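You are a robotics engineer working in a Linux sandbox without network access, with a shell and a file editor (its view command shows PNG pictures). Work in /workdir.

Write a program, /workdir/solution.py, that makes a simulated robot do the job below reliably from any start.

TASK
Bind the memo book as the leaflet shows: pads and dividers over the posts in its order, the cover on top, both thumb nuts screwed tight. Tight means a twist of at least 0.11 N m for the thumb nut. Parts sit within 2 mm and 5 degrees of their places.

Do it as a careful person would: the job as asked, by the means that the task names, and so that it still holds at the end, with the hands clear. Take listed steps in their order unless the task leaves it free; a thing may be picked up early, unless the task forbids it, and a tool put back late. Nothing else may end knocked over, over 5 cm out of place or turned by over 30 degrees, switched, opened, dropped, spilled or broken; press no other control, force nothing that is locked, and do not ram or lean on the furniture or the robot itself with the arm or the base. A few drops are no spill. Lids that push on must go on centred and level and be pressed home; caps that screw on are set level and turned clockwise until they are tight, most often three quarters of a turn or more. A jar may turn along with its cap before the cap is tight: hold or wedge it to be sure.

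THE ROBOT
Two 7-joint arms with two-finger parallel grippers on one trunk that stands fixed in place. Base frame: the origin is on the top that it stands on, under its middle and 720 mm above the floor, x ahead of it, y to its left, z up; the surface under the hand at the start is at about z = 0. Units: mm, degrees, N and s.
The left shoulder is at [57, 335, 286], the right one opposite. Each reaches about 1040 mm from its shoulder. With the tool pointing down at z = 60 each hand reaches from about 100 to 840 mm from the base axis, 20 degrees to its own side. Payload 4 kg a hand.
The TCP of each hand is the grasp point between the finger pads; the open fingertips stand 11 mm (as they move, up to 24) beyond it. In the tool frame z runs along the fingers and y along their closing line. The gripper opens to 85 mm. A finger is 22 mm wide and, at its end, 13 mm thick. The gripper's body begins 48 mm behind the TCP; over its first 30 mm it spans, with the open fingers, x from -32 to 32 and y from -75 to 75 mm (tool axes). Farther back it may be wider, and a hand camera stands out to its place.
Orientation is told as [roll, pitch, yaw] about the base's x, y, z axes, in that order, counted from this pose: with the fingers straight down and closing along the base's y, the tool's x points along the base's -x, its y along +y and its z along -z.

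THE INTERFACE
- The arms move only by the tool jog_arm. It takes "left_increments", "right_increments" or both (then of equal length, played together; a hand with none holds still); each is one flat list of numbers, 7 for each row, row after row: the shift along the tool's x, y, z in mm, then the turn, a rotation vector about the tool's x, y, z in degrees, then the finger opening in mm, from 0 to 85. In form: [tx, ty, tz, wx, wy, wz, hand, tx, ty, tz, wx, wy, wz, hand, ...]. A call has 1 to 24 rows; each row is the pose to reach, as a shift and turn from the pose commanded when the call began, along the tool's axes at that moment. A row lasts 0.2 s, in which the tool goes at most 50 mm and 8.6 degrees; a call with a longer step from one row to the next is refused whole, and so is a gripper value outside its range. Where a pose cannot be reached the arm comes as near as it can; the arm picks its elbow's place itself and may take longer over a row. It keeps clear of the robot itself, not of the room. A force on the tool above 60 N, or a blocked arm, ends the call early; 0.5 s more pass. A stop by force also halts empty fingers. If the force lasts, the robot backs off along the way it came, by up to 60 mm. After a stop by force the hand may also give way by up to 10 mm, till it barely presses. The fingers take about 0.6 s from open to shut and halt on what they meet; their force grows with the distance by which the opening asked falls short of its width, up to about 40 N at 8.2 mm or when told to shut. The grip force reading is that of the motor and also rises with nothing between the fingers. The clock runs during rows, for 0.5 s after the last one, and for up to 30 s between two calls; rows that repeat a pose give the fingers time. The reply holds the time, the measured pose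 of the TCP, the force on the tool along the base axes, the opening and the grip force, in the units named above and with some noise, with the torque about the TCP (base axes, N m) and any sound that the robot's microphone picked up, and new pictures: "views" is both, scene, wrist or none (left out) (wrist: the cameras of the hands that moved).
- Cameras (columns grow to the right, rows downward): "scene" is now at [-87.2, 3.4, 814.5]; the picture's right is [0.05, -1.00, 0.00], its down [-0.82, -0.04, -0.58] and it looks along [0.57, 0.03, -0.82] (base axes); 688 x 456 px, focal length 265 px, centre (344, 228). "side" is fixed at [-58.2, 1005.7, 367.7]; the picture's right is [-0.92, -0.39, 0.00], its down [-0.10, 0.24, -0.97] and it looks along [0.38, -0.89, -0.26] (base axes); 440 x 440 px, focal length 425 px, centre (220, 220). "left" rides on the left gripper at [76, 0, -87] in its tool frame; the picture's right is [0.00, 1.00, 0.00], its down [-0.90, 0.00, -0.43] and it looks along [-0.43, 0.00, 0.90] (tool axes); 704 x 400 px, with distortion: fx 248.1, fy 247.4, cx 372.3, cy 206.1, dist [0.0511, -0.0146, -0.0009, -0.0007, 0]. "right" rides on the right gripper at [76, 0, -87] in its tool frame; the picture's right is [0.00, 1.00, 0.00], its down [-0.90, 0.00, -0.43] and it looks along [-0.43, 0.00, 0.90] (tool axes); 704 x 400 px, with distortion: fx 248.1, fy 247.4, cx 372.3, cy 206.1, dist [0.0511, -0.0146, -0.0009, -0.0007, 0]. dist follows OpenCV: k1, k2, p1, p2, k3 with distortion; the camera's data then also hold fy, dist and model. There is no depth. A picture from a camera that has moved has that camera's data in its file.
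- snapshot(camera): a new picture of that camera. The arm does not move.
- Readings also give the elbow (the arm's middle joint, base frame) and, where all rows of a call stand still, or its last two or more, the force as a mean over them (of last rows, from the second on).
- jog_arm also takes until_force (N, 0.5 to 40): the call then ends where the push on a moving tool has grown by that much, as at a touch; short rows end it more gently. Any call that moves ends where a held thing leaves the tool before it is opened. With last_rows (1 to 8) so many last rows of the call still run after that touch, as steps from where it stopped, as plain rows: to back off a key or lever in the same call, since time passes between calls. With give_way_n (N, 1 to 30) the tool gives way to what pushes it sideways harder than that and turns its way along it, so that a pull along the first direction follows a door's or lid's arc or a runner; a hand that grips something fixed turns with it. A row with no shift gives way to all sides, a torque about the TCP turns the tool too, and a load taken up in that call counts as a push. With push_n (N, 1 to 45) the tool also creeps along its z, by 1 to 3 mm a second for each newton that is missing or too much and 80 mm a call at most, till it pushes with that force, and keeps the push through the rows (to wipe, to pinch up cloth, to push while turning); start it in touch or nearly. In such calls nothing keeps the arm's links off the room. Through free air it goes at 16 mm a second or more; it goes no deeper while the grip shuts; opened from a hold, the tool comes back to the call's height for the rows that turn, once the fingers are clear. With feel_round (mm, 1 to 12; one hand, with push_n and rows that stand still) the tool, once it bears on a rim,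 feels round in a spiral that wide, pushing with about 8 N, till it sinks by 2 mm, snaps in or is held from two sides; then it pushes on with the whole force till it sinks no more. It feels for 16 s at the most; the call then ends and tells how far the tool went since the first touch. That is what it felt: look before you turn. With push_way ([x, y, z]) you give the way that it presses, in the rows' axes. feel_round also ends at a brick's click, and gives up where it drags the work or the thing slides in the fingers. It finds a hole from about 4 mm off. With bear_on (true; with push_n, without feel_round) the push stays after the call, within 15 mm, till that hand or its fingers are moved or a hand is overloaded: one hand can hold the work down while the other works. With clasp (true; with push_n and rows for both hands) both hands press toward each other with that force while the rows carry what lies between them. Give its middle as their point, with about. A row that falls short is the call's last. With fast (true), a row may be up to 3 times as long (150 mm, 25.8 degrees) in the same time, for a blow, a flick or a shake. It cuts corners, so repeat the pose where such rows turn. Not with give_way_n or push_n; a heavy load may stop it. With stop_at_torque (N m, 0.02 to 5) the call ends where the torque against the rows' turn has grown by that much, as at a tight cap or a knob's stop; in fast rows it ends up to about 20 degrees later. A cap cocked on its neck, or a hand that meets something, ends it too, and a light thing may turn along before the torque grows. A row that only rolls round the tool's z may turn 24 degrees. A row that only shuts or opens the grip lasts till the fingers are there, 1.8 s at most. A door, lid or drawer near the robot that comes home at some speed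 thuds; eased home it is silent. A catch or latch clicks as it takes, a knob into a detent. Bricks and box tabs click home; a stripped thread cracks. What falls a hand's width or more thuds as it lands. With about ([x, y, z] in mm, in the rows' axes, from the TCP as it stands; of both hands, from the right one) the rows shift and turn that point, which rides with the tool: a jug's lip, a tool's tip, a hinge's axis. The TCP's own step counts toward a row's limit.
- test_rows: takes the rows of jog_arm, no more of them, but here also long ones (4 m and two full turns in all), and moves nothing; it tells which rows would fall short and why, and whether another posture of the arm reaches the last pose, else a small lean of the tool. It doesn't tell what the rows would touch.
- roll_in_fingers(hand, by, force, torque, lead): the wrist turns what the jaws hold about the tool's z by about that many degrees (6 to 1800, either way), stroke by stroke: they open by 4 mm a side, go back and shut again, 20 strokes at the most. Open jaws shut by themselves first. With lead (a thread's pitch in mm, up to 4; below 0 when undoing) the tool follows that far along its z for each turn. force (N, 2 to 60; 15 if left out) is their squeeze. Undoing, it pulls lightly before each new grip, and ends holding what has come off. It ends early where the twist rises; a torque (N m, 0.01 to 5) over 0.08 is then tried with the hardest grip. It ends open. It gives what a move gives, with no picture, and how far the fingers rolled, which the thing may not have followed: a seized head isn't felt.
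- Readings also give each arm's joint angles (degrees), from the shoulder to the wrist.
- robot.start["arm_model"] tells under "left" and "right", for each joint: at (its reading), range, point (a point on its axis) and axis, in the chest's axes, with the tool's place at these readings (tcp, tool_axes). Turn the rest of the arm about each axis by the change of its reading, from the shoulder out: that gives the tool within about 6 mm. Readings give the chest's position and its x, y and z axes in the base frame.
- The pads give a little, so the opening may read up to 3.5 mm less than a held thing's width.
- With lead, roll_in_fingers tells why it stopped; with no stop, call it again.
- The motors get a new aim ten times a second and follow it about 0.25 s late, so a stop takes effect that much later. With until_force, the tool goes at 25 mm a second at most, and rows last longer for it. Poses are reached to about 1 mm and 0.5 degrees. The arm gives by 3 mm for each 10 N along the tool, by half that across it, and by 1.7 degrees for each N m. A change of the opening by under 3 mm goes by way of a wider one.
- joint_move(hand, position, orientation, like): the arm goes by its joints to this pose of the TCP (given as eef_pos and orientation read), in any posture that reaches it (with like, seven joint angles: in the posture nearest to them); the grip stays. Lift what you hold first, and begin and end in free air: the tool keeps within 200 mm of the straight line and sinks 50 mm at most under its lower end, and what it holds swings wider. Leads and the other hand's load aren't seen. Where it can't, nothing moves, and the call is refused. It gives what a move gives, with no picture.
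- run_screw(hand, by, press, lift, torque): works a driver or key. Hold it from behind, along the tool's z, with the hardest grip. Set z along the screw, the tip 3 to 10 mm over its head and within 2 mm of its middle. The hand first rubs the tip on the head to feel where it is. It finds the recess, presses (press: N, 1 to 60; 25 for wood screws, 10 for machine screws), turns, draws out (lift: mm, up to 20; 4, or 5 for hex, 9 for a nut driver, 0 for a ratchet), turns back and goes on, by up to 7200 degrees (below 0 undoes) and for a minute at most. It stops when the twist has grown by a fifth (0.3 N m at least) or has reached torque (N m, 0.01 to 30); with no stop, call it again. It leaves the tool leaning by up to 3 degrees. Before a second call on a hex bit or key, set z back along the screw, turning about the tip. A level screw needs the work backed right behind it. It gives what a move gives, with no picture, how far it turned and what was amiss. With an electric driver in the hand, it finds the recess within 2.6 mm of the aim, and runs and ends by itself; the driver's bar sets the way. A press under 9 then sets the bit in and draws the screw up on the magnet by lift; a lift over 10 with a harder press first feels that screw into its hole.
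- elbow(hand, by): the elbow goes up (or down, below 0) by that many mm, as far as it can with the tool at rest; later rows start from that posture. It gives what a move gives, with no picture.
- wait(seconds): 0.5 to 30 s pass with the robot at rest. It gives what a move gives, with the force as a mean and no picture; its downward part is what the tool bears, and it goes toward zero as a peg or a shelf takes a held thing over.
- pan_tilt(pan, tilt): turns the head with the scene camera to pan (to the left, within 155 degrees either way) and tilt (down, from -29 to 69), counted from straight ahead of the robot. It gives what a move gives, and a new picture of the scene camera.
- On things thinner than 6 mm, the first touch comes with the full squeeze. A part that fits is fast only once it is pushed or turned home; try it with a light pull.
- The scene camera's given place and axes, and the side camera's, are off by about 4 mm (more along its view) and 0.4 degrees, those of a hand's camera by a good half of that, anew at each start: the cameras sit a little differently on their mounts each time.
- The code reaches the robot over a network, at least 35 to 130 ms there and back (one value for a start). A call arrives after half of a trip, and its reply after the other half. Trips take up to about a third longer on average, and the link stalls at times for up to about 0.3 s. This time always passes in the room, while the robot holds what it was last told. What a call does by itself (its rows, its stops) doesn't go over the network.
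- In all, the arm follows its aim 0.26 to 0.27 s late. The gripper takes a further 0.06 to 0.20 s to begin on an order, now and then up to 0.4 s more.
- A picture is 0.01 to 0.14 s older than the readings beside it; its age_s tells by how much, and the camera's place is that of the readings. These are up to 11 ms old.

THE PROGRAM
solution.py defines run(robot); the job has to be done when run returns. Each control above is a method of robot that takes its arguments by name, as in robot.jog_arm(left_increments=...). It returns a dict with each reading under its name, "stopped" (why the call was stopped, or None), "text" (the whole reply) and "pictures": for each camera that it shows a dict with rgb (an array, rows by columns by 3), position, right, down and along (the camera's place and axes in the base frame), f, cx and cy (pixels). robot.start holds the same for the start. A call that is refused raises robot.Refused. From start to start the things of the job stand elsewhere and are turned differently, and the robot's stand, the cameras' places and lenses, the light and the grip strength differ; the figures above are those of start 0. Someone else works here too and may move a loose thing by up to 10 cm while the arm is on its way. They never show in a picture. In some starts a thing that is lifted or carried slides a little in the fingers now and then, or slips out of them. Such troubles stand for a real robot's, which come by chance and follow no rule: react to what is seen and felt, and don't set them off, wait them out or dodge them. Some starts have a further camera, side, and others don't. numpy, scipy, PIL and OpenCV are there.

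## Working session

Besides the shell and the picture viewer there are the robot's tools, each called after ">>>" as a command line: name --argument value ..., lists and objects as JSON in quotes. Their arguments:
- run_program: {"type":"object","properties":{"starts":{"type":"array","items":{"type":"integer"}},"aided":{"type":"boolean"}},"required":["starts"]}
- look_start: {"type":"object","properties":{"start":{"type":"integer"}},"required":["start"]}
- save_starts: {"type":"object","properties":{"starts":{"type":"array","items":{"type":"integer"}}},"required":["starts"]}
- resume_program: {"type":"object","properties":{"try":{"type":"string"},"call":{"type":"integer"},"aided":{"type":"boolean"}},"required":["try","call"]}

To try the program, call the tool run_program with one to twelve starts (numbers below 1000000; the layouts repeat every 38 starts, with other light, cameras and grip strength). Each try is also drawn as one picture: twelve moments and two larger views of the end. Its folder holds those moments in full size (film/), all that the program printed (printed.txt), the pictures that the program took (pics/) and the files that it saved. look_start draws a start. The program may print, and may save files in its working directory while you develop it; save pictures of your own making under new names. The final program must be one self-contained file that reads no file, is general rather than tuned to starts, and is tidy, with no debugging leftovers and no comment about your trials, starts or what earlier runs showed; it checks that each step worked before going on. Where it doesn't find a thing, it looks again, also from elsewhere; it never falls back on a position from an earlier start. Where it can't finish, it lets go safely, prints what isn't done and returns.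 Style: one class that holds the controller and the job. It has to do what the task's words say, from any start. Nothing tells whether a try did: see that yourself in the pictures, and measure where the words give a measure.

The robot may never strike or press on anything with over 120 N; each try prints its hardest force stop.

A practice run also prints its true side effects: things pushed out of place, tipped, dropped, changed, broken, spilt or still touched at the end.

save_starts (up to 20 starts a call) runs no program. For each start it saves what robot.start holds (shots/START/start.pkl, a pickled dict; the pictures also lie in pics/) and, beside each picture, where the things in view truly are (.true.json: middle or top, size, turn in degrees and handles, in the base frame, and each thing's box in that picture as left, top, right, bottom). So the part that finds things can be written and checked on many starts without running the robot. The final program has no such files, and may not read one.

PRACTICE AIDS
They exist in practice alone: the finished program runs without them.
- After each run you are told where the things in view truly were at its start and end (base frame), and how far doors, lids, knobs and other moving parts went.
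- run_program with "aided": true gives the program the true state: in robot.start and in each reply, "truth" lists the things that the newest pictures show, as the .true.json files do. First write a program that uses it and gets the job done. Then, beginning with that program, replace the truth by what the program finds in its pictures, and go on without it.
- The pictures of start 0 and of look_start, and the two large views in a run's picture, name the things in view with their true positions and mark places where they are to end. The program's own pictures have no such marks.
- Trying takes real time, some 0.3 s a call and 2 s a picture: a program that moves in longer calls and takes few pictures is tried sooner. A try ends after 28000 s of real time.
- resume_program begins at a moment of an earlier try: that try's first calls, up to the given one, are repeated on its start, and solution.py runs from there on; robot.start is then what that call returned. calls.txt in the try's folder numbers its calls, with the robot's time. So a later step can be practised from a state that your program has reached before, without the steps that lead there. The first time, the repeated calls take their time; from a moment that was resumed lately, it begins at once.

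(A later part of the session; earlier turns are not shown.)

```bash
cd /workdir; wc -l dev/parts/*.py; cat dev/parts/o_pick.py
```

```text
    46 dev/parts/a_head.py
   189 dev/parts/b_geom.py
    38 dev/parts/c_cam.py
   238 dev/parts/d_fit.py
   328 dev/parts/e_find.py
    66 dev/parts/f_leaflet.py
   277 dev/parts/g_grasp.py
   346 dev/parts/m_motion.py
   179 dev/parts/n_world.py
   288 dev/parts/o_pick.py
   205 dev/parts/p_job.py
  2200 total

    # ------------------------------------------------------------------------------------- choosing the next grasp

    def seat_for(self, name, grip, width, ground):
        """The lowest height to which the fingers can take a sheet on the posts."""
        seat = self.stack_top() + max(0.4, overhang(name, grip, width) + 0.7)
        tool = self.on_posts(name, seat) @ inverse(grip)
        return seat + max(0.0, -finger_room(ground, tool[None], (width, width + 10), 1)[0])

    def screwing_pose(self, hand, post, height):
        """The upright tool over a post, with the wrist in the middle of its range."""
        place = apply(self.book, [*HOLES[post], height - BOOK_FACE])
        return tool_pose(place, heading(place - self.arms[hand].shoulder) + 180)

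    def free_post(self):
        return next(post for post in range(len(HOLES)) if post not in self.started)

    def strain_at_book(self, hand, name, grip, width, ground, slack=0.0):
        """The strain with which a hand brings a thing to its place in the book as it holds it; infinite where it cannot."""
        if name == "nut":
            upright = abs(level_pitch(grip)) < 3 + 2 * slack and not by_its_ends(grip)
            return self.strain(hand, self.screwing_pose(hand, self.free_post(), 75), 40) if upright else np.inf
        low, high = (self.on_posts(name, bottom) @ inverse(grip) for bottom in (self.stack_top(), POST_TOP + 20))
        if not within_reach(self.arms[hand], low) or abs(inverse(grip)[0, 3]) > 40 + 4 * slack or tilt_of(low[:3, 2]) > 24 + 2 * slack \
                or self.seat_for(name, grip, width, ground) > min(POST_TOP - 5.5, self.stack_top() + 9) + slack:
            return np.inf
        return max(self.strain(hand, low, width + 10), self.strain(hand, high, width))

    def ground_at_book(self, but=()):
        return height_map(self.solids(but, book=False), self.book[:3, 3])

    def strain_of_descent(self, hand, tool, opening, solids):
        """The strain with which a hand comes down to a pose among the things on the table; infinite where it cannot."""
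        strain = self.strain(hand, tool, opening, by_feel=True)
        if strain == np.inf or not within_reach(self.arms[hand], shifted(tool, UP * 110)) or clearance([tool], HAND_BODY, [TABLE, *solids]) < 5:
            return np.inf
        way = self.way_up(tool, opening)
        return max(strain, 3 * ramp(way.gap, 8, 0), self.strain(hand, way.high)) if way.gap > 0 else np.inf

    def grasps(self, thing, for_book, without=None, hands=HANDS):
        """For each hand and each way round, the best grasp that it can reach; the cheapest first."""
        solids, at_book = self.solids((thing, without)), self.ground_at_book((thing, without))
        plans = grasps_of(thing, height_map(solids, thing.pose[:3, 3]))
        for plan in plans:
            plan.cost += 2.5 * sum(same_grasp(plan.tool, miss) for miss in self.misses)
        plans.sort(key=lambda plan: plan.cost)
        options = []
        for hand, flip in itertools.product(hands, (STILL, HALF_TURN)):
            best, yaw = None, yaw_and_lean(self.pose(hand))[0]
            for plan in itertools.islice((plan for plan in plans if within_reach(self.arms[hand], plan.tool)), 400):
                if best and plan.cost >= best.cost:
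                    break
                grasp = SimpleNamespace(**{**vars(plan), "hand": hand, "tool": plan.tool @ flip, "grip": flip @ plan.grip})
                grasp.cost += abs(wrap(yaw_and_lean(grasp.tool)[0] - yaw)) / 400 + abs(level_pitch(grasp.grip) - setting_pitch(grasp.grip)) / 5
                limit = best.cost if best else np.inf
                grasp.cost += self.strain_of_descent(hand, grasp.tool, grasp.opening, solids) if grasp.cost < limit else 0
                if for_book and grasp.cost < limit:
                    grasp.cost += min(3.5, self.strain_at_book(hand, thing.name, grasp.grip, grasp.width, at_book))
                best = grasp if grasp.cost < limit else best
            if best:
                best.cost += 0.4 * self.hands_by_reach(thing.pose[:3, 3]).index(hand)
                options.append(best)
        return sorted(options, key=lambda grasp: grasp.cost)

    def best_push(self, sheet, for_book):
        """The shove after which a sheet is easiest to take, if a hand can give it."""
        solids, best, options = self.solids([sheet]), SimpleNamespace(cost=np.inf), []
        for push in sheet_pushes(sheet, height_map(solids + self.room(), sheet.pose[:3, 3], 170)):
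            option = SimpleNamespace(cost=np.inf)
            for (extra, tool), hand, flip in itertools.product(push.tools, HANDS, (STILL, HALF_TURN)):
                cost = push.cost + extra + 2.5 * sum(same_grasp(tool, miss) for miss in self.misses) + 0.3 * (hand != self.active)
                if cost < option.cost:
                    cost += max(self.strain_of_descent(hand, pose @ flip, 0, solids) for pose in (tool, shifted(tool, push.shift)))
                if cost < option.cost:
                    option = SimpleNamespace(hand=hand, tool=tool @ flip, shift=push.shift, result=push.result, cost=cost)
            options.append(option)
        for option in sorted(options, key=lambda option: option.cost):
            if option.cost + 1 >= best.cost:
                break
            then = self.grasps(SimpleNamespace(name=sheet.name, pose=option.result), for_book, without=sheet)
            option.cost += then[0].cost if then else np.inf
            best = min(best, option, key=lambda each: each.cost)
        return best

    def hinders_binding(self, thing):
        points = apply(thing.pose, face_points(thing.name, 0)) if thing.name != "nut" else corners_of(thing)
        return (self.over_book(points, 146, 62) | self.over_book(points, 50, 90)).any()

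    def next_move(self, wanted):
        """What to do next: take the wanted thing, put another aside for its sake, or shove it to where it can be taken."""
        thing = next((other for other in self.loose_things() if self.hinders_binding(other)), wanted)
        for _ in range(4):
            above = [other for other in self.loose_things() if other is not thing and thing.name != "nut" and lies_on(other, thing)]
            thing = max(above, key=lambda other: other.pose[2, 3], default=thing)
        move = SimpleNamespace(thing=thing, for_book=thing is wanted, grasps=self.grasps(thing, thing is wanted), push=None)
        cost = move.grasps[0].cost if move.grasps else 30.0
        for other in self.loose_things() if cost > 5.5 else ():
            if other is not thing and gap_between(other, thing) < 24 and (other.name == "nut" or not any(
                    lies_on(upper, other) for upper in self.loose_things() if upper is not other)):
                aside, then = self.grasps(other, False), self.grasps(thing, thing is wanted, without=other)
                if aside and then and max(aside[0].cost, then[0].cost) + 2 < cost:
                    move, cost = SimpleNamespace(thing=other, for_book=False, grasps=aside, push=None), max(aside[0].cost, then[0].cost)
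        if cost > 6.5 and thing.name != "nut" and not stands_steeply(thing.pose) and thing.views is self.close_views:
            push = self.best_push(thing, thing is wanted)
            if push.cost + 1 < cost:
                return SimpleNamespace(thing=thing, for_book=False, grasps=[], push=push)
        return move

    def prepare_move(self, name):
        """The next move toward binding a thing, once what it takes has been seen from close by."""
        self.close_views, inspected = [], []
        for thing in self.loose_things():
            thing.views = None
        for _ in range(12):
            if self.wanted(name) is None:
                self.search(name)
            if self.wanted(name) is None:
                raise RuntimeError(f"the {title(name)} was not found")
            self.last_places[name] = self.wanted(name).pose[:3, 3]
            move = self.next_move(self.wanted(name))
            again = inspected.count(move.thing.name)
            if move.thing.views is self.close_views and (move.thing.score > 0.7 and (move.grasps or move.push) or again > 1):
                return move
            self.inspect(move.thing, move.grasps[0] if move.grasps else None, 90 * again)
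            inspected.append(move.thing.name)
        raise RuntimeError(f"the {title(name)} could not be seen clearly")

    # ---------------------------------------------------------------------------------- taking up and putting down

    def still_there(self, thing, view):
        """Checks in a last picture that a thing lies where it did, and refines its pose; a steep sheet is seen edge on."""
        cover = self.cards() + self.book_boxes()
        if thing.name != "nut" and stands_steeply(thing.pose):
            return True
        if thing.name == "nut":
            fresh = fit_nut([view], thing.pose, cover)
            refined = right_way_round([view, *thing.views], fit_nut([view, *thing.views], fresh.pose, cover, (2.5,)).pose, cover)
        else:
            fresh = fit_sheet([view], thing.name, [thing.pose], cover, (4, 4, 3, 3, 3, 3), (9, 5, 2.5, 2.5))
            fresh = in_any_light([view], fresh, thing.pose, cover)
            refined = fit_outline([view, *thing.views], SHEET_OUTLINES[thing.name], fresh.pose, (3, 3, 4, 4, 4, 3), (4, 2.5),
                                  material_of(thing.name), cover)
        if fresh.score < 0.6 * thing.score or np.linalg.norm((fresh.pose - thing.pose)[:2, 3]) > 4:
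            return False
        thing.pose = refined
        return True

    def reach_down(self, hand, tool, opening, short=1.5):
        """Lowers the fingers to a pose beside a thing and tells whether they got there without meeting anything."""
        if not self.align(hand, self.way_up(tool, opening).near, opening=opening, until_force=6):
            return False
        if self.creep(hand, tool, 3.5, 10):
            self.move(hand, tool, hold=1)
        return (inverse(tool) @ self.pose(hand))[2, 3] > -short

    def withdraw(self, hand):
        """Takes empty fingers back up from among the things."""
        way = self.way_up(self.pose(hand), self.opening[hand])
        self.jog(hand, line(self.pose(hand), way.near, 15) + line(way.near, way.high, 15))

    def shove(self, sheet, push):
        self.take_turn(push.hand)
        self.misses.append(push.tool)
        if self.travel(push.hand, self.way_up(push.tool, 0).high, opening=85, look=True) and self.still_there(sheet, self.view(push.hand)):
            if self.reach_down(push.hand, push.tool, 0, short=4):
                self.creep(push.hand, shifted(self.pose(push.hand), push.shift), 6, 0)
                self.move(push.hand, shifted(self.pose(push.hand), -3 * unit(push.shift)))
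                sheet.pose = push.result
            self.withdraw(push.hand)

    def pick(self, move):
        """Takes a thing up and tells whether it is in the hand then."""
        thing = move.thing
        for grasp in move.grasps:
            self.take_turn(grasp.hand)
            if self.travel(grasp.hand, self.way_up(grasp.tool, grasp.opening).high, opening=85, look=True):
                break
        else:
            self.misses += [grasp.tool for grasp in move.grasps]
            return False
        hand = grasp.hand
        if not self.still_there(thing, self.view(hand)):
            return False
        grasp = next(iter(self.grasps(thing, move.for_book, hands=[hand])), None)
        if grasp is None or not self.travel(hand, self.way_up(grasp.tool, grasp.opening).high, height=0):
            return False
        narrowest, widest = sorted((grasp.width, width_of(thing.name)))
        if self.reach_down(hand, grasp.tool, grasp.opening) and self.set_opening(hand, grasp.width - 9) \
                and narrowest - 4 < self.width(hand) < widest + 5:
            grip = inverse(self.pose(hand)) @ grasp.tool @ grasp.grip
            self.held = SimpleNamespace(hand=hand, name=thing.name, thing=thing, width=self.width(hand), grip=shifted(grip, [0, -grip[1, 3], 0]))
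            self.sheets.pop(thing.name, None)
            self.nuts = [nut for nut in self.nuts if nut is not thing]
            way = self.way_up(self.pose(hand), self.width(hand), UP)
            if self.creep(hand, way.near, 15, 0):
                self.move(hand, way.high, 15, hold=1, look=True)
            if self.still_held():
                return True
        else:
            self.set_opening(hand, grasp.opening)
            self.withdraw(hand)
        self.misses.append(grasp.tool)
        return False

    def held_pose(self):
        return self.pose(self.held.hand) @ self.held.grip

    def held_bottom(self):
        """The height of the middle of the held thing's underside."""
        return self.held_pose()[2, 3] - (NUT_HEIGHT if self.held.name == "nut" else SHEET_SIZE[self.held.name][2]) / 2

    def still_held(self):
        """Feels whether the thing is still in the fingers, and looks how it sits there now."""
        held, view = self.held, self.view(self.held.hand)
        self.last_places[held.name] = self.held_pose()[:3, 3]
        if self.width(held.hand) < held.width - 4.5:
            self.held = None
            return False
        fit = fit_held(view, held.name, self.held_pose())
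        if fit.score > 0.5:
            held.grip = inverse(view.tool) @ fit.pose
        return True

    def carry(self, goal):
        """Takes the held thing to a tool pose, just over the posts' height; tells whether it got there."""
        held = self.held
        self.raise_elbow(held.hand)
        arrived = self.travel(held.hand, goal, POST_TOP + 8 + hanging_depth(held, self.pose(held.hand)), look=True)
        return self.still_held() and arrived

    def let_go(self):
        held, self.held = self.held, None
        self.set_opening(held.hand, held.width + 11)
        self.move(held.hand, self.pose(held.hand) @ frame((0, 0, -25)), 8)

    def plain_grips(self, name):
        """The hands and grips by which a thing that lies on the bare table can be bound, with their costs."""
        height = NUT_HEIGHT if name == "nut" else SHEET_SIZE[name][2]
        thing, at_book = SimpleNamespace(name=name, pose=frame(UP * height / 2), standing=True), self.ground_at_book()
        plans = [plan for plan in grasps_of(thing, height_map([], np.zeros(3)))
                 if plan.opening > plan.width + 12 and plan.cost < 2.4 and abs(plan.tool[0, 3]) < 10 and abs(plan.tool[2, 1]) < 0.01]
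        plans = {(round(level_pitch(plan.grip)), round(heading(plan.tool[:3, 0]) / 90)): plan for plan in sorted(plans, key=lambda plan: -plan.cost)}
        grips = [(plan.cost + self.strain_at_book(hand, name, flip @ plan.grip, plan.width, at_book), hand, plan.tool @ flip)
                 for plan, hand, flip in itertools.product(plans.values(), HANDS, (STILL, HALF_TURN))]
        return sorted((grip for grip in grips if grip[0] < np.inf), key=lambda grip: grip[0])

    def free_places(self):
        """Yields tool poses that set the held thing on a bare part of the table, first those from which it is easily bound."""
        held, here, grips = self.held, self.pose(self.held.hand), self.plain_grips(self.held.name)
        ground = height_map(self.solids() + self.room(), self.bench[:3, 3], 540, 5.0)
        needed = grid(*(np.arange(-half, half + 1, 10) for half in ((40, 40) if held.name == "nut" else (70, 50))), [0])
        spots = apply(self.bench, grid(np.arange(-260, 200, 20), np.arange(-460, 461, 20), [0]))
        spots, yaw, options = spots[spots[:, 0] > 130], yaw_and_lean(here)[0], []
        for turned in range(-180, 180, 30):
            free = height_at(ground, spots[:, None] + needed @ turn(UP * (yaw + turned)).T, 10).max(1) == 0
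            options += [(np.linalg.norm(spot - here[:3, 3]) + 0.5 * np.linalg.norm(spot - self.bench[:3, 3]) + abs(turned), turned, tuple(spot))
                        for spot in spots[free]]
        options.sort()
        for allowed in (grips[0][0] + 0.8, grips[0][0] + 2.5, None) if grips else (None,):
            for _, turned, spot in options[:60] + options[60::7]:
                tool = setting_tool(held, yaw + turned)
                tool = shifted(tool, spot - (tool @ held.grip)[:3, 3] * [1, 1, 0] + UP * hanging_depth(held, tool))
                lying = frame(spot, turn(UP * heading((tool @ held.grip)[:3, 0])))
                if max(self.strain(held.hand, tool, held.width + 11), self.strain(held.hand, shifted(tool, UP * 60), held.width)) < 2.5 and (
                        allowed is None or any(cost + self.strain(hand, lying @ grip) < allowed for cost, hand, grip in grips if cost < allowed)):
                    yield tool

    def set_down(self):
        """Lays the held thing on the table; where no free place can be reached, on what is under it."""
        held = self.held
        for tool in itertools.islice(self.free_places(), 0, 30, 5):
            if self.carry(shifted(tool, UP * 60)) or self.held is None:
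                break
        if self.held is None:
            return
        here = self.pose(held.hand)
        self.creep(held.hand, shifted(here, -UP * (here[2, 3] - hanging_depth(held, here) + 3)), 3, 11)
        place, along = self.held_pose()[:3, 3] * [1, 1, 0], heading(self.held_pose()[:3, 0])
        self.let_go()
        self.last_places[held.name] = place
        thing = SimpleNamespace(**{**vars(held.thing), "views": None, "standing": True})
        if held.name == "nut":
            thing.pose = frame(place + UP * NUT_HEIGHT / 2)
            self.nuts.append(thing)
        else:
            thing.pose = frame(place + UP * SHEET_SIZE[held.name][2] / 2, turn(UP * along))
            thing.fits = {material_of(held.name): SimpleNamespace(name=held.name, pose=thing.pose, score=thing.score)}
            self.sheets[held.name] = thing
```

```bash
cd /workdir; cat dev/parts/m_motion.py; cat dev/t33.py
```

```text
class MemoBinder:
    """Holds the controller, what is known of the bench, and the job."""

    def __init__(self, robot):
        self.robot = robot
        self.state = robot.start
        self.arms = {hand: self.read_arm_model(hand) for hand in HANDS}
        self.mounts = {hand: inverse(self.pose(hand)) @ self.stated_camera(self.state["pictures"][hand]) for hand in HANDS}
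        self.opening = dict.fromkeys(HANDS, 85.0)
        self.active = None
        self.book = self.bench = self.leaflet = None
        self.parking = {hand: self.parking_place(hand) for hand in HANDS}
        self.sheets, self.nuts, self.boards, self.close_views = {}, [], [], []
        self.held, self.last_places, self.misses = None, {}, []
        self.bound, self.started, self.tight = [], [], []

    # ---------------------------------------------------------------------------------------------------- readings

    def pose(self, hand):
        rotation = Rotation.from_euler("xyz", self.state[f"{hand}_orientation"], degrees=True).as_matrix()
        return frame(self.state[f"{hand}_eef_pos"], rotation @ TOOL_DOWN)

    def joints(self, hand):
        return np.array(self.state[f"{hand}_joint angles"], float)

    def width(self, hand):
        return self.state[f"{hand}_gripper_width"]

    def force(self, hand):
        return np.array(self.state[f"{hand}_ft_force"], float)

    def read_arm_model(self, hand):
        told = self.state["arm_model"][hand]
        points = np.array(told["point"], float)
        chest = frame(self.state["chest position"], np.array(self.state["chest axes"], float).T)
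        tool = frame(told["tcp"], Rotation.from_matrix(np.array(told["tool_axes"], float).T).as_matrix())
        return SimpleNamespace(points=points, axes=unit(np.array(told["axis"], float)), at=np.array(told["at"], float),
                               limits=np.array(told["range"], float), chest=chest, tool=tool, postures={},
                               shoulder=apply(chest, [*points[0, :2], points[1, 2]]),
                               upper_arm=np.linalg.norm(points[3] - points[1]),
                               forearm=np.linalg.norm(points[5] - points[3]),
                               hand_length=np.linalg.norm(tool[:3, 3] - points[5]))

    @staticmethod
    def stated_camera(picture):
        axes = np.array([picture["right"], picture["down"], picture["along"]], float).T
        return frame(picture["position"], Rotation.from_matrix(axes).as_matrix())

    def view(self, camera):
        """The newest picture of a camera, with its place and lens."""
        if camera not in self.state["pictures"]:
            self.call("snapshot", camera=camera)
        picture = self.state["pictures"][camera]
        lens = np.array([[picture["f"], 0, picture["cx"]], [0, picture.get("fy", picture["f"]), picture["cy"]], [0, 0, 1]])
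        view = SimpleNamespace(rgb=np.ascontiguousarray(picture["rgb"], np.uint8), lens=lens,
                               dist=np.array(picture.get("dist", np.zeros(5)), float),
                               tool=self.stated_camera(picture), mount=STILL, opening=None)
        if camera in HANDS:
            view.tool, view.mount, view.opening = self.pose(camera), self.mounts[camera], self.width(camera)
        return prepare(view)

    # ------------------------------------------------------------------------------------------------------ moving

    def call(self, control, **arguments):
        """Uses a control and keeps its readings; a refusal counts as a stop."""
        try:
            reply = getattr(self.robot, control)(**arguments)
        except self.robot.Refused as refusal:
            return {"stopped": "refused", "text": str(refusal)}
        self.state = reply if "left_eef_pos" in reply else {**self.state, "pictures": reply["pictures"]}
        return reply

    def rows(self, hand, poses):
        """Rows for a hand's poses; their rotation vectors run on past half a turn."""
        back, rows, last = inverse(self.pose(hand)), [], np.zeros(3)
        for step in (back @ pose for pose in poses):
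            vector = turn_vector(step[:3, :3])
            last = min((vector, vector - 360 * unit(vector)), key=lambda option: np.linalg.norm(option - last))
            rows += [*step[:3, 3], *last, self.opening[hand]]
        return {f"{hand}_increments": [float(value) for value in rows]}

    def jog(self, hand, poses, opening=None, hold=0, look=False, **options):
        """Moves a hand through poses and tells whether it got to the last one."""
        if opening is not None:
            self.opening[hand] = float(np.clip(opening, 0, 85))
        poses = list(poses) + [poses[-1]] * hold
        for first in range(0, len(poses), 20):
            part = line(self.pose(hand), poses[first], 49, 8.5) + poses[first + 1:first + 20]
            pictures = {"views": "wrist"} if look and first + 20 >= len(poses) else {}
            reply = self.call("jog_arm", **self.rows(hand, part), **pictures, **options)
            distance, angle = pose_gap(self.pose(hand), part[-1])
            if reply["stopped"] or distance > 8 or angle > 4:
                return False
        return True

    def move(self, hand, target, step=45.0, **options):
        return self.jog(hand, line(self.pose(hand), target, step), **options)

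    def align(self, hand, target, **options):
        """Goes to a pose nearby and trims away what the arm falls short by."""
        for _ in range(3):
            if not self.move(hand, target, 20, hold=1, **options):
                return False
            distance, angle = pose_gap(self.pose(hand), target)
            if distance < 0.35 and angle < 0.25:
                break
        return True

    def creep(self, hand, target, force, slow=8.0):
        """Goes to a pose, slowly over the last part, and tells whether it got there without a touch."""
        start = self.pose(hand)
        way = target[:3, 3] - start[:3, 3]
        near = shifted(target, -unit(way) * slow)
        poses = line(start, near, 4.5) + line(near, target, 1.3) if np.linalg.norm(way) > slow + 2 else line(start, target, 1.3)
        return self.jog(hand, poses, until_force=force)

    def set_opening(self, hand, opening):
        return self.jog(hand, [self.pose(hand)], opening=opening, hold=1)

    def raise_elbow(self, hand):
        """Brings an elbow that has swung aside back up."""
        upright = upright_posture(self.arms[hand], self.pose(hand))
        if upright is None or joint_room(self.arms[hand], upright) < 3:
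            return
        elbows = [arm_state(self.arms[hand], joints)[1][3] for joints in (self.joints(hand), upright)]
        if np.linalg.norm(elbows[1] - elbows[0]) > 70 and abs(upright[6] - self.joints(hand)[6]) < 150:
            self.call("elbow", hand=hand, by=float(max(elbows[1][2] - elbows[0][2], 5) + 5))

    # ------------------------------------------------------------------------------------------- planning the ways

    def cards(self):
        """Boxes for the leaflet and the card beside it, with the room behind them."""
        leaflet, span = (self.bench @ frame((150, 0, 0)), 510) if self.leaflet is None else (self.leaflet, 420)
        return [box(leaflet @ CARD_LEAN @ frame((100, 0, 148)), (204, span, 302)),
                box(self.bench @ frame((198, 610, 0)) @ CARD_LEAN @ frame((100, 0, 160)), (204, 226, 324))]

    def sill(self):
        return box(self.bench @ frame((500, 0, 195)), (200, 3000, 36))

    def tall_things(self):
        """Boxes for what even the arm's links can meet: the camera's mast, the walls, the window sill and the cards."""
        mast = box(frame((-45, 0, 450), turn([0, -8, 0])), (44, 44, 720))
        if self.bench is None:
            return [mast]
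        return [mast, box(self.bench @ frame((550, 0, 400)), (200, 3000, 1600)), box(self.bench @ frame((0, -720, 400)), (3000, 200, 1600)),
                self.sill(), *self.cards()]

    def room(self):
        """Boxes for all that a hand keeps clear of on its ways."""
        beads = [] if self.bench is None else [box(self.bench @ frame((10, 570, 15)), (154, 104, 30))]
        return [*self.tall_things(), *beads, box(frame((0, 0, 25)), (86, 86, 50)), box(frame((0, 0, 85)), (144, 60, 60)),
                *[box(frame((*arm.shoulder[:2], 160)), (90, 90, 320)) for arm in self.arms.values()]]

    def way_up(self, low, opening, direction=None):
        """A near and a high pose by which a hand comes to a low one or leaves it, and the least gap to the room on that way.

        The way runs along the fingers or in the given direction where it can, and else away from the window sill and the cards.
        """
        slants = unit(grid((0, -0.35), (0, 0.3, -0.3), [1])) @ self.bench[:3, :3].T
        ways = []
        for direction in (-low[:3, 2] if direction is None else direction, *slants[np.abs(slants @ low[:3, 1]) < 0.4]):
            near, high = shifted(low, 32 * direction), shifted(low, 74 * direction)
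            while clearance([shifted(high, UP * z) for z in (0, 30, 60)], OPEN_HAND, [self.sill()]) < 15:
                high = shifted(high, -15 * self.bench[:3, 0])
            gap = clearance(line(low, near, 11) + line(near, high, 15), hand_spheres(opening), self.room())
            ways.append(SimpleNamespace(near=near, high=high, gap=gap))
            if gap > 10:
                break
        return max(ways, key=lambda way: way.gap)

    def rehearse(self, hand, poses, body):
        """Whether a way keeps the joints off their limits, and the hand and the links off the room and the other arm."""
        arm, joints, room = self.arms[hand], self.joints(hand), self.room()
        if clearance(poses, body, room) < min(9.0, clearance([poses[0], poses[-1]], body, room) - 1):
            return False
        least, straightest, spheres = min(2.5, joint_room(arm, joints) - 0.3), min(14, joints[3] - 2), []
        for pose in poses:
            joints = follow(arm, joints, pose)
            if joint_room(arm, joints) < least or joints[3] < straightest:
                return False
            spheres.append(arm_spheres(arm, joints))
        other = arm_spheres(self.arms[OTHER[hand]], self.joints(OTHER[hand]))
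        at_first, at_worst = (min(clearance([STILL], np.vstack([each[:LINK_SPHERES] for each in part]), self.tall_things()),
                                  sphere_gap(np.vstack(part), other) - 5) for part in (spheres[:1], spheres))
        return at_worst > min(5.0, at_first - 1)

    def crossing(self, hand, start, goal, spin, via):
        """A way between two poses that turns the tool by spin and bends round the arm's own shoulder."""
        arm = self.arms[hand]
        (yaw, lean), goal_lean = yaw_and_lean(start), yaw_and_lean(goal)[1]
        corners = np.array([start[:3, 3], *via, goal[:3, 3]])
        along = np.r_[0, np.cumsum(np.linalg.norm(np.diff(corners, axis=0), axis=1) + 1e-6)]
        count = int(np.ceil(max(along[-1] / 44, np.hypot(spin, np.linalg.norm(goal_lean - lean)) / 7.8, 1)))
        nearest = min(230, *[np.linalg.norm((corner - arm.shoulder)[:2]) - 1 for corner in corners[[0, -1]]])
        poses = [start]
        for u in np.arange(1, count) / count:
            place = [np.interp(u * along[-1], along, corners[:, axis]) for axis in range(3)]
            pose = frame(place, turn(lean + (goal_lean - lean) * u) @ turn(UP * (yaw + spin * u)) @ TOOL_DOWN)
            outward = unit((pose[:3, 3] - arm.shoulder) * [1, 1, 0] + [1e-3, 0, 0])
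            while wrist_reach(arm, pose) < 262 or np.linalg.norm((pose[:3, 3] - arm.shoulder)[:2]) < nearest:
                pose = shifted(pose, outward * 4)
            poses += line(poses[-1], pose, 48, 8.4)
        return poses[1:] + line(poses[-1], goal, 48, 8.4)

    def ways(self, hand, goal, height, body):
        """Yields rehearsed ways that rise to a height, cross and come down."""
        arm, start = self.arms[hand], self.pose(hand)
        short = wrap(yaw_and_lean(goal)[0] - yaw_and_lean(start)[0])
        sweep = heading(goal[:3, 3] - arm.shoulder) - heading(start[:3, 3] - arm.shoulder)
        spins = [spin for spin in (short, short - 360 * np.sign(short))
                 if abs(self.joints(hand)[6] + arm.axes[6, 2] * (spin - sweep) * 0.75) < 185]
        for rise, detour in itertools.product((0, 70, 160), (False, True)):
            first, last = (shifted(pose, UP * max(0, height + rise - pose[2, 3])) for pose in (start, goal))
            via = [(270, *pose[1:3, 3]) for pose in (first, last)] if detour else []
            for spin in spins:
                poses = (line(start, first) if first[2, 3] > start[2, 3] else []) \
                    + self.crossing(hand, first, last, spin, via) + (line(last, goal) if last[2, 3] > goal[2, 3] else [])
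                if self.rehearse(hand, [start] + poses, body):
                    yield poses

    def robot_agrees(self, hand, poses):
        """Asks the robot whether it can follow a way; it knows its own body best."""
        picked = [poses[i] for i in np.unique(np.linspace(0, len(poses) - 1, 24).round().astype(int))]
        try:
            return "would fall short" not in self.robot.test_rows(**self.rows(hand, picked))["text"]
        except self.robot.Refused:
            return False

    def body(self, hand, opening):
        """Spheres that cover a hand with what it holds."""
        held, spheres = self.held, hand_spheres(max(self.width(hand), opening))
        if held is None or held.hand != hand:
            return spheres
        return np.vstack([spheres, *((*apply(held.grip, [x, 0, 0]), 30) for x in ((0,) if held.name == "nut" else (-40, 0, 45)))])

    def way_to(self, hand, goal, height, opening=None):
        ways = itertools.islice(self.ways(hand, goal, height, self.body(hand, opening or 0)), 5)
        return next((poses for poses in ways if self.robot_agrees(hand, poses)), None)

    def twist(self, hand):
        """How far the upper arm or the forearm is rolled out of the posture with the elbow up."""
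        return np.abs(self.joints(hand)[[2, 4]]).max()

    def unwind(self, hand):
        """Brings an arm that has twisted itself on its ways back to the posture with the elbow up, under its parking place."""
        parking = self.parking[hand]
        goal = tool_pose(parking.place - UP * 90, parking.yaw)
        poses = self.way_to(hand, goal, 125)
        if poses is None:
            here = self.pose(hand)
            inward = (self.arms[hand].shoulder - here[:3, 3]) * [1, 1, 0]
            self.move(hand, shifted(here, unit(inward) * np.clip(np.linalg.norm(inward) - 450, 0, 120) + UP * max(0.0, 170 - here[2, 3])), 20)
        elif self.jog(hand, poses):
            self.raise_elbow(hand)
        if self.twist(hand) > 40 or pose_gap(self.pose(hand), goal)[0] > 30:
            self.call("joint_move", hand=hand, position=goal[:3, 3].tolist(), orientation=[0.0, 0.0, parking.yaw], like=parking.joints.tolist())

    def travel(self, hand, goal, height=105.0, opening=None, look=False):
        """Goes to a pose through free air."""
        poses = self.way_to(hand, goal, height, opening)
        if poses is None and self.twist(hand) > 70:
            self.unwind(hand)
            poses = self.way_to(hand, goal, height, opening)
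        return poses is not None and self.jog(hand, poses, opening=opening, hold=int(look), look=look)

    def strain(self, hand, pose, opening=85.0, by_feel=False):
        """How near an arm comes to its limits and to the room at a pose, with its elbow up; infinite where it is too near."""
        arm = self.arms[hand]
        gap = clearance([pose], hand_spheres(opening), self.room()) + 6 * by_feel if within_reach(arm, pose) else 0.0
        joints = rough_posture(arm, pose) if gap > 6 else None
        if joints is None:
            return np.inf
        spheres = arm_spheres(arm, joints)
        gap = min(gap, clearance([STILL], spheres[:LINK_SPHERES], self.tall_things()),
                  sphere_gap(spheres, self.parking[OTHER[hand]].spheres) / 4)
        shares = np.array([ramp(gap, 14, 6), ramp(joint_room(arm, joints), 10, 3), ramp(abs(joints[6]), 155, 167), ramp(joints[3], 55, 24)])
        return 3 * shares.max() if shares.max() < 1 else np.inf

    def reachable(self, hand, pose, opening=85.0):
        return self.strain(hand, pose, opening) < np.inf

    def parking_place(self, hand):
        """Where a hand waits, on its own side and out of the other one's way."""
        arm = self.arms[hand]
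        y = SIDE[hand] * (300.0 if self.bench is None else max(300.0, SIDE[hand] * self.bench[1, 3] + 380))
        place = np.array([arm.shoulder[0] + np.sqrt(max(130 ** 2, 320 ** 2 - (y - arm.shoulder[1]) ** 2)), y, 260.0])
        yaw = float(wrap(heading(place - arm.shoulder) + 180))
        joints = upright_posture(arm, tool_pose(place, yaw))
        return SimpleNamespace(place=place, yaw=yaw, joints=joints, spheres=arm_spheres(arm, joints))

    def park(self, hand):
        """Takes a hand to its parking place and tells whether it is there."""
        parking = self.parking[hand]
        if np.linalg.norm(self.pose(hand)[:3, 3] - parking.place) < 30:
            return True
        self.raise_elbow(hand)
        swing = wrap(yaw_and_lean(self.pose(hand))[0] - heading(self.pose(hand)[:3, 3] - self.arms[hand].shoulder) - 180)
        if any(self.travel(hand, tool_pose(parking.place, parking.yaw + option), 130) for option in (np.clip(swing, -120, 120), 0)):
            return True
        self.unwind(hand)
        return self.travel(hand, tool_pose(parking.place, parking.yaw))

    def take_turn(self, hand):
        """Lets a hand work, once the other one is out of its way."""
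        if not (self.park(OTHER[hand]) or self.park(hand) and self.park(OTHER[hand])):
            raise RuntimeError(f"the {OTHER[hand]} arm could not be moved out of the way")
        self.raise_elbow(hand)
        if self.twist(hand) > 100:
            self.unwind(hand)
        self.active = hand

    def hands_by_reach(self, place):
        """Both hands, first the one that works more easily at a place."""
        def effort(hand):
            return abs(np.linalg.norm((place - self.arms[hand].shoulder)[:2]) - 400) - 80 * (hand == self.active)
        return sorted(HANDS, key=effort)

    def viewpoints(self, hand, target, distance, shifts, yaw):
        """Yields sets of tool poses from which the hand's camera sees a point, those nearest to a yaw first."""
        ranked = sorted((abs(wrap(turned)) / 2.5 + extra + more, yaw + turned, pitch, far) for turned in range(0, 360, 30)
                        for pitch, extra in ((0, 0), (15, 20), (-18, 25), (30, 80)) for far, more in ((1, 0), (1.3, 35), (1.7, 110)))
        for _, yaw, pitch, far in ranked:
            aim = self.mounts[hand][:3, 3] + distance * far * (turn([0, -19, 0]) @ UP)
            poses = [tool_pose(target, yaw, pitch) @ frame(-aim + [0, shift * far, 0]) for shift in shifts]
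            if all(pose[2, 3] > 85 and self.reachable(hand, pose) for pose in poses):
                yield sorted(poses, key=lambda pose: pose_gap(pose, self.pose(hand))[0])

    def look_at(self, hand, target, distance=200.0, shifts=(55.0, -55.0), yaw=None):
        """Pictures of a point from places side by side; none where the hand cannot get there."""
        yaw = yaw_and_lean(self.pose(hand))[0] if yaw is None else yaw
        for poses in itertools.islice(self.viewpoints(hand, np.array(target, float), distance, shifts, yaw), 6):
            self.take_turn(hand)
            views = []
            for pose in poses:
                if not self.travel(hand, pose, opening=85, look=True):
                    break
                views.append(self.view(hand))
            if len(views) == len(poses):
                return views
        return []

    def look_with_either(self, target, *details, first=None):
        hands = sorted(self.hands_by_reach(np.array(target, float)), key=lambda hand: hand != first)
        return next(filter(None, (self.look_at(hand, target, *details) for hand in hands)), [])
exec(open('/workdir/dev/world.py').read())
def setq(b,hand,q):
    P=arm_state(b.arms[hand],np.array(q,float))[0]
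    b.state={**b.state,f'{hand}_joint angles':list(q),f'{hand}_eef_pos':P[:3,3],f'{hand}_orientation':Rotation.from_matrix(P[:3,:3]@TOOL_DOWN).as_euler('xyz',degrees=True)}
def why(self, hand, poses, body):
    arm, joints, room = self.arms[hand], self.joints(hand), self.room()
    c=clearance(poses, body, room)
    if c < min(9.0, clearance([poses[0], poses[-1]], body, room) - 1): print('  room',round(c),np.argmin([clearance(poses,body,[s]) for s in room])); return False
    least, straightest, spheres = min(2.5, joint_room(arm, joints) - 0.3), min(14, joints[3] - 2), []
    for i,pose in enumerate(poses):
        joints = follow(arm, joints, pose)
        if joint_room(arm, joints) < least or joints[3] < straightest: print('  joints',i,len(poses),joints.round()); return False
        spheres.append(arm_spheres(arm, joints))
    other = arm_spheres(self.arms[OTHER[hand]], self.joints(OTHER[hand]))
    print('  links',[ (round(clearance([STILL], np.vstack([each[:LINK_SPHERES] for each in part]), self.tall_things())),round(sphere_gap(np.vstack(part), other) - 5)) for part in (spheres[:1], spheres)],joints.round())
    return False
if sys.argv[0].endswith('t33.py'):
    views,worlds=load_trace('025_start227'); w=min(worlds,key=lambda w:abs(w['t']-721)); b=binder(w); b.place_book(b.book)
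    setq(b,'left',[-37,69,103,133,-48,93,-159]); print(_t(b.pose('left')),upright_posture(b.arms['left'],b.pose('left')))
    MemoBinder.rehearse=why
    list(b.ways('left',tool_pose((290,157.7,98.6),-91,8),96,hand_spheres(58)))
    views,worlds=load_trace('025_start204'); w=min(worlds,key=lambda w:abs(w['t']-680)); b=binder(w); b.place_book(b.book)
    print(b.joints('right'),upright_posture(b.arms['right'],b.pose('right')))
    list(b.ways('right',tool_pose((117,-633,116),-49),105,hand_spheres(85)))
```

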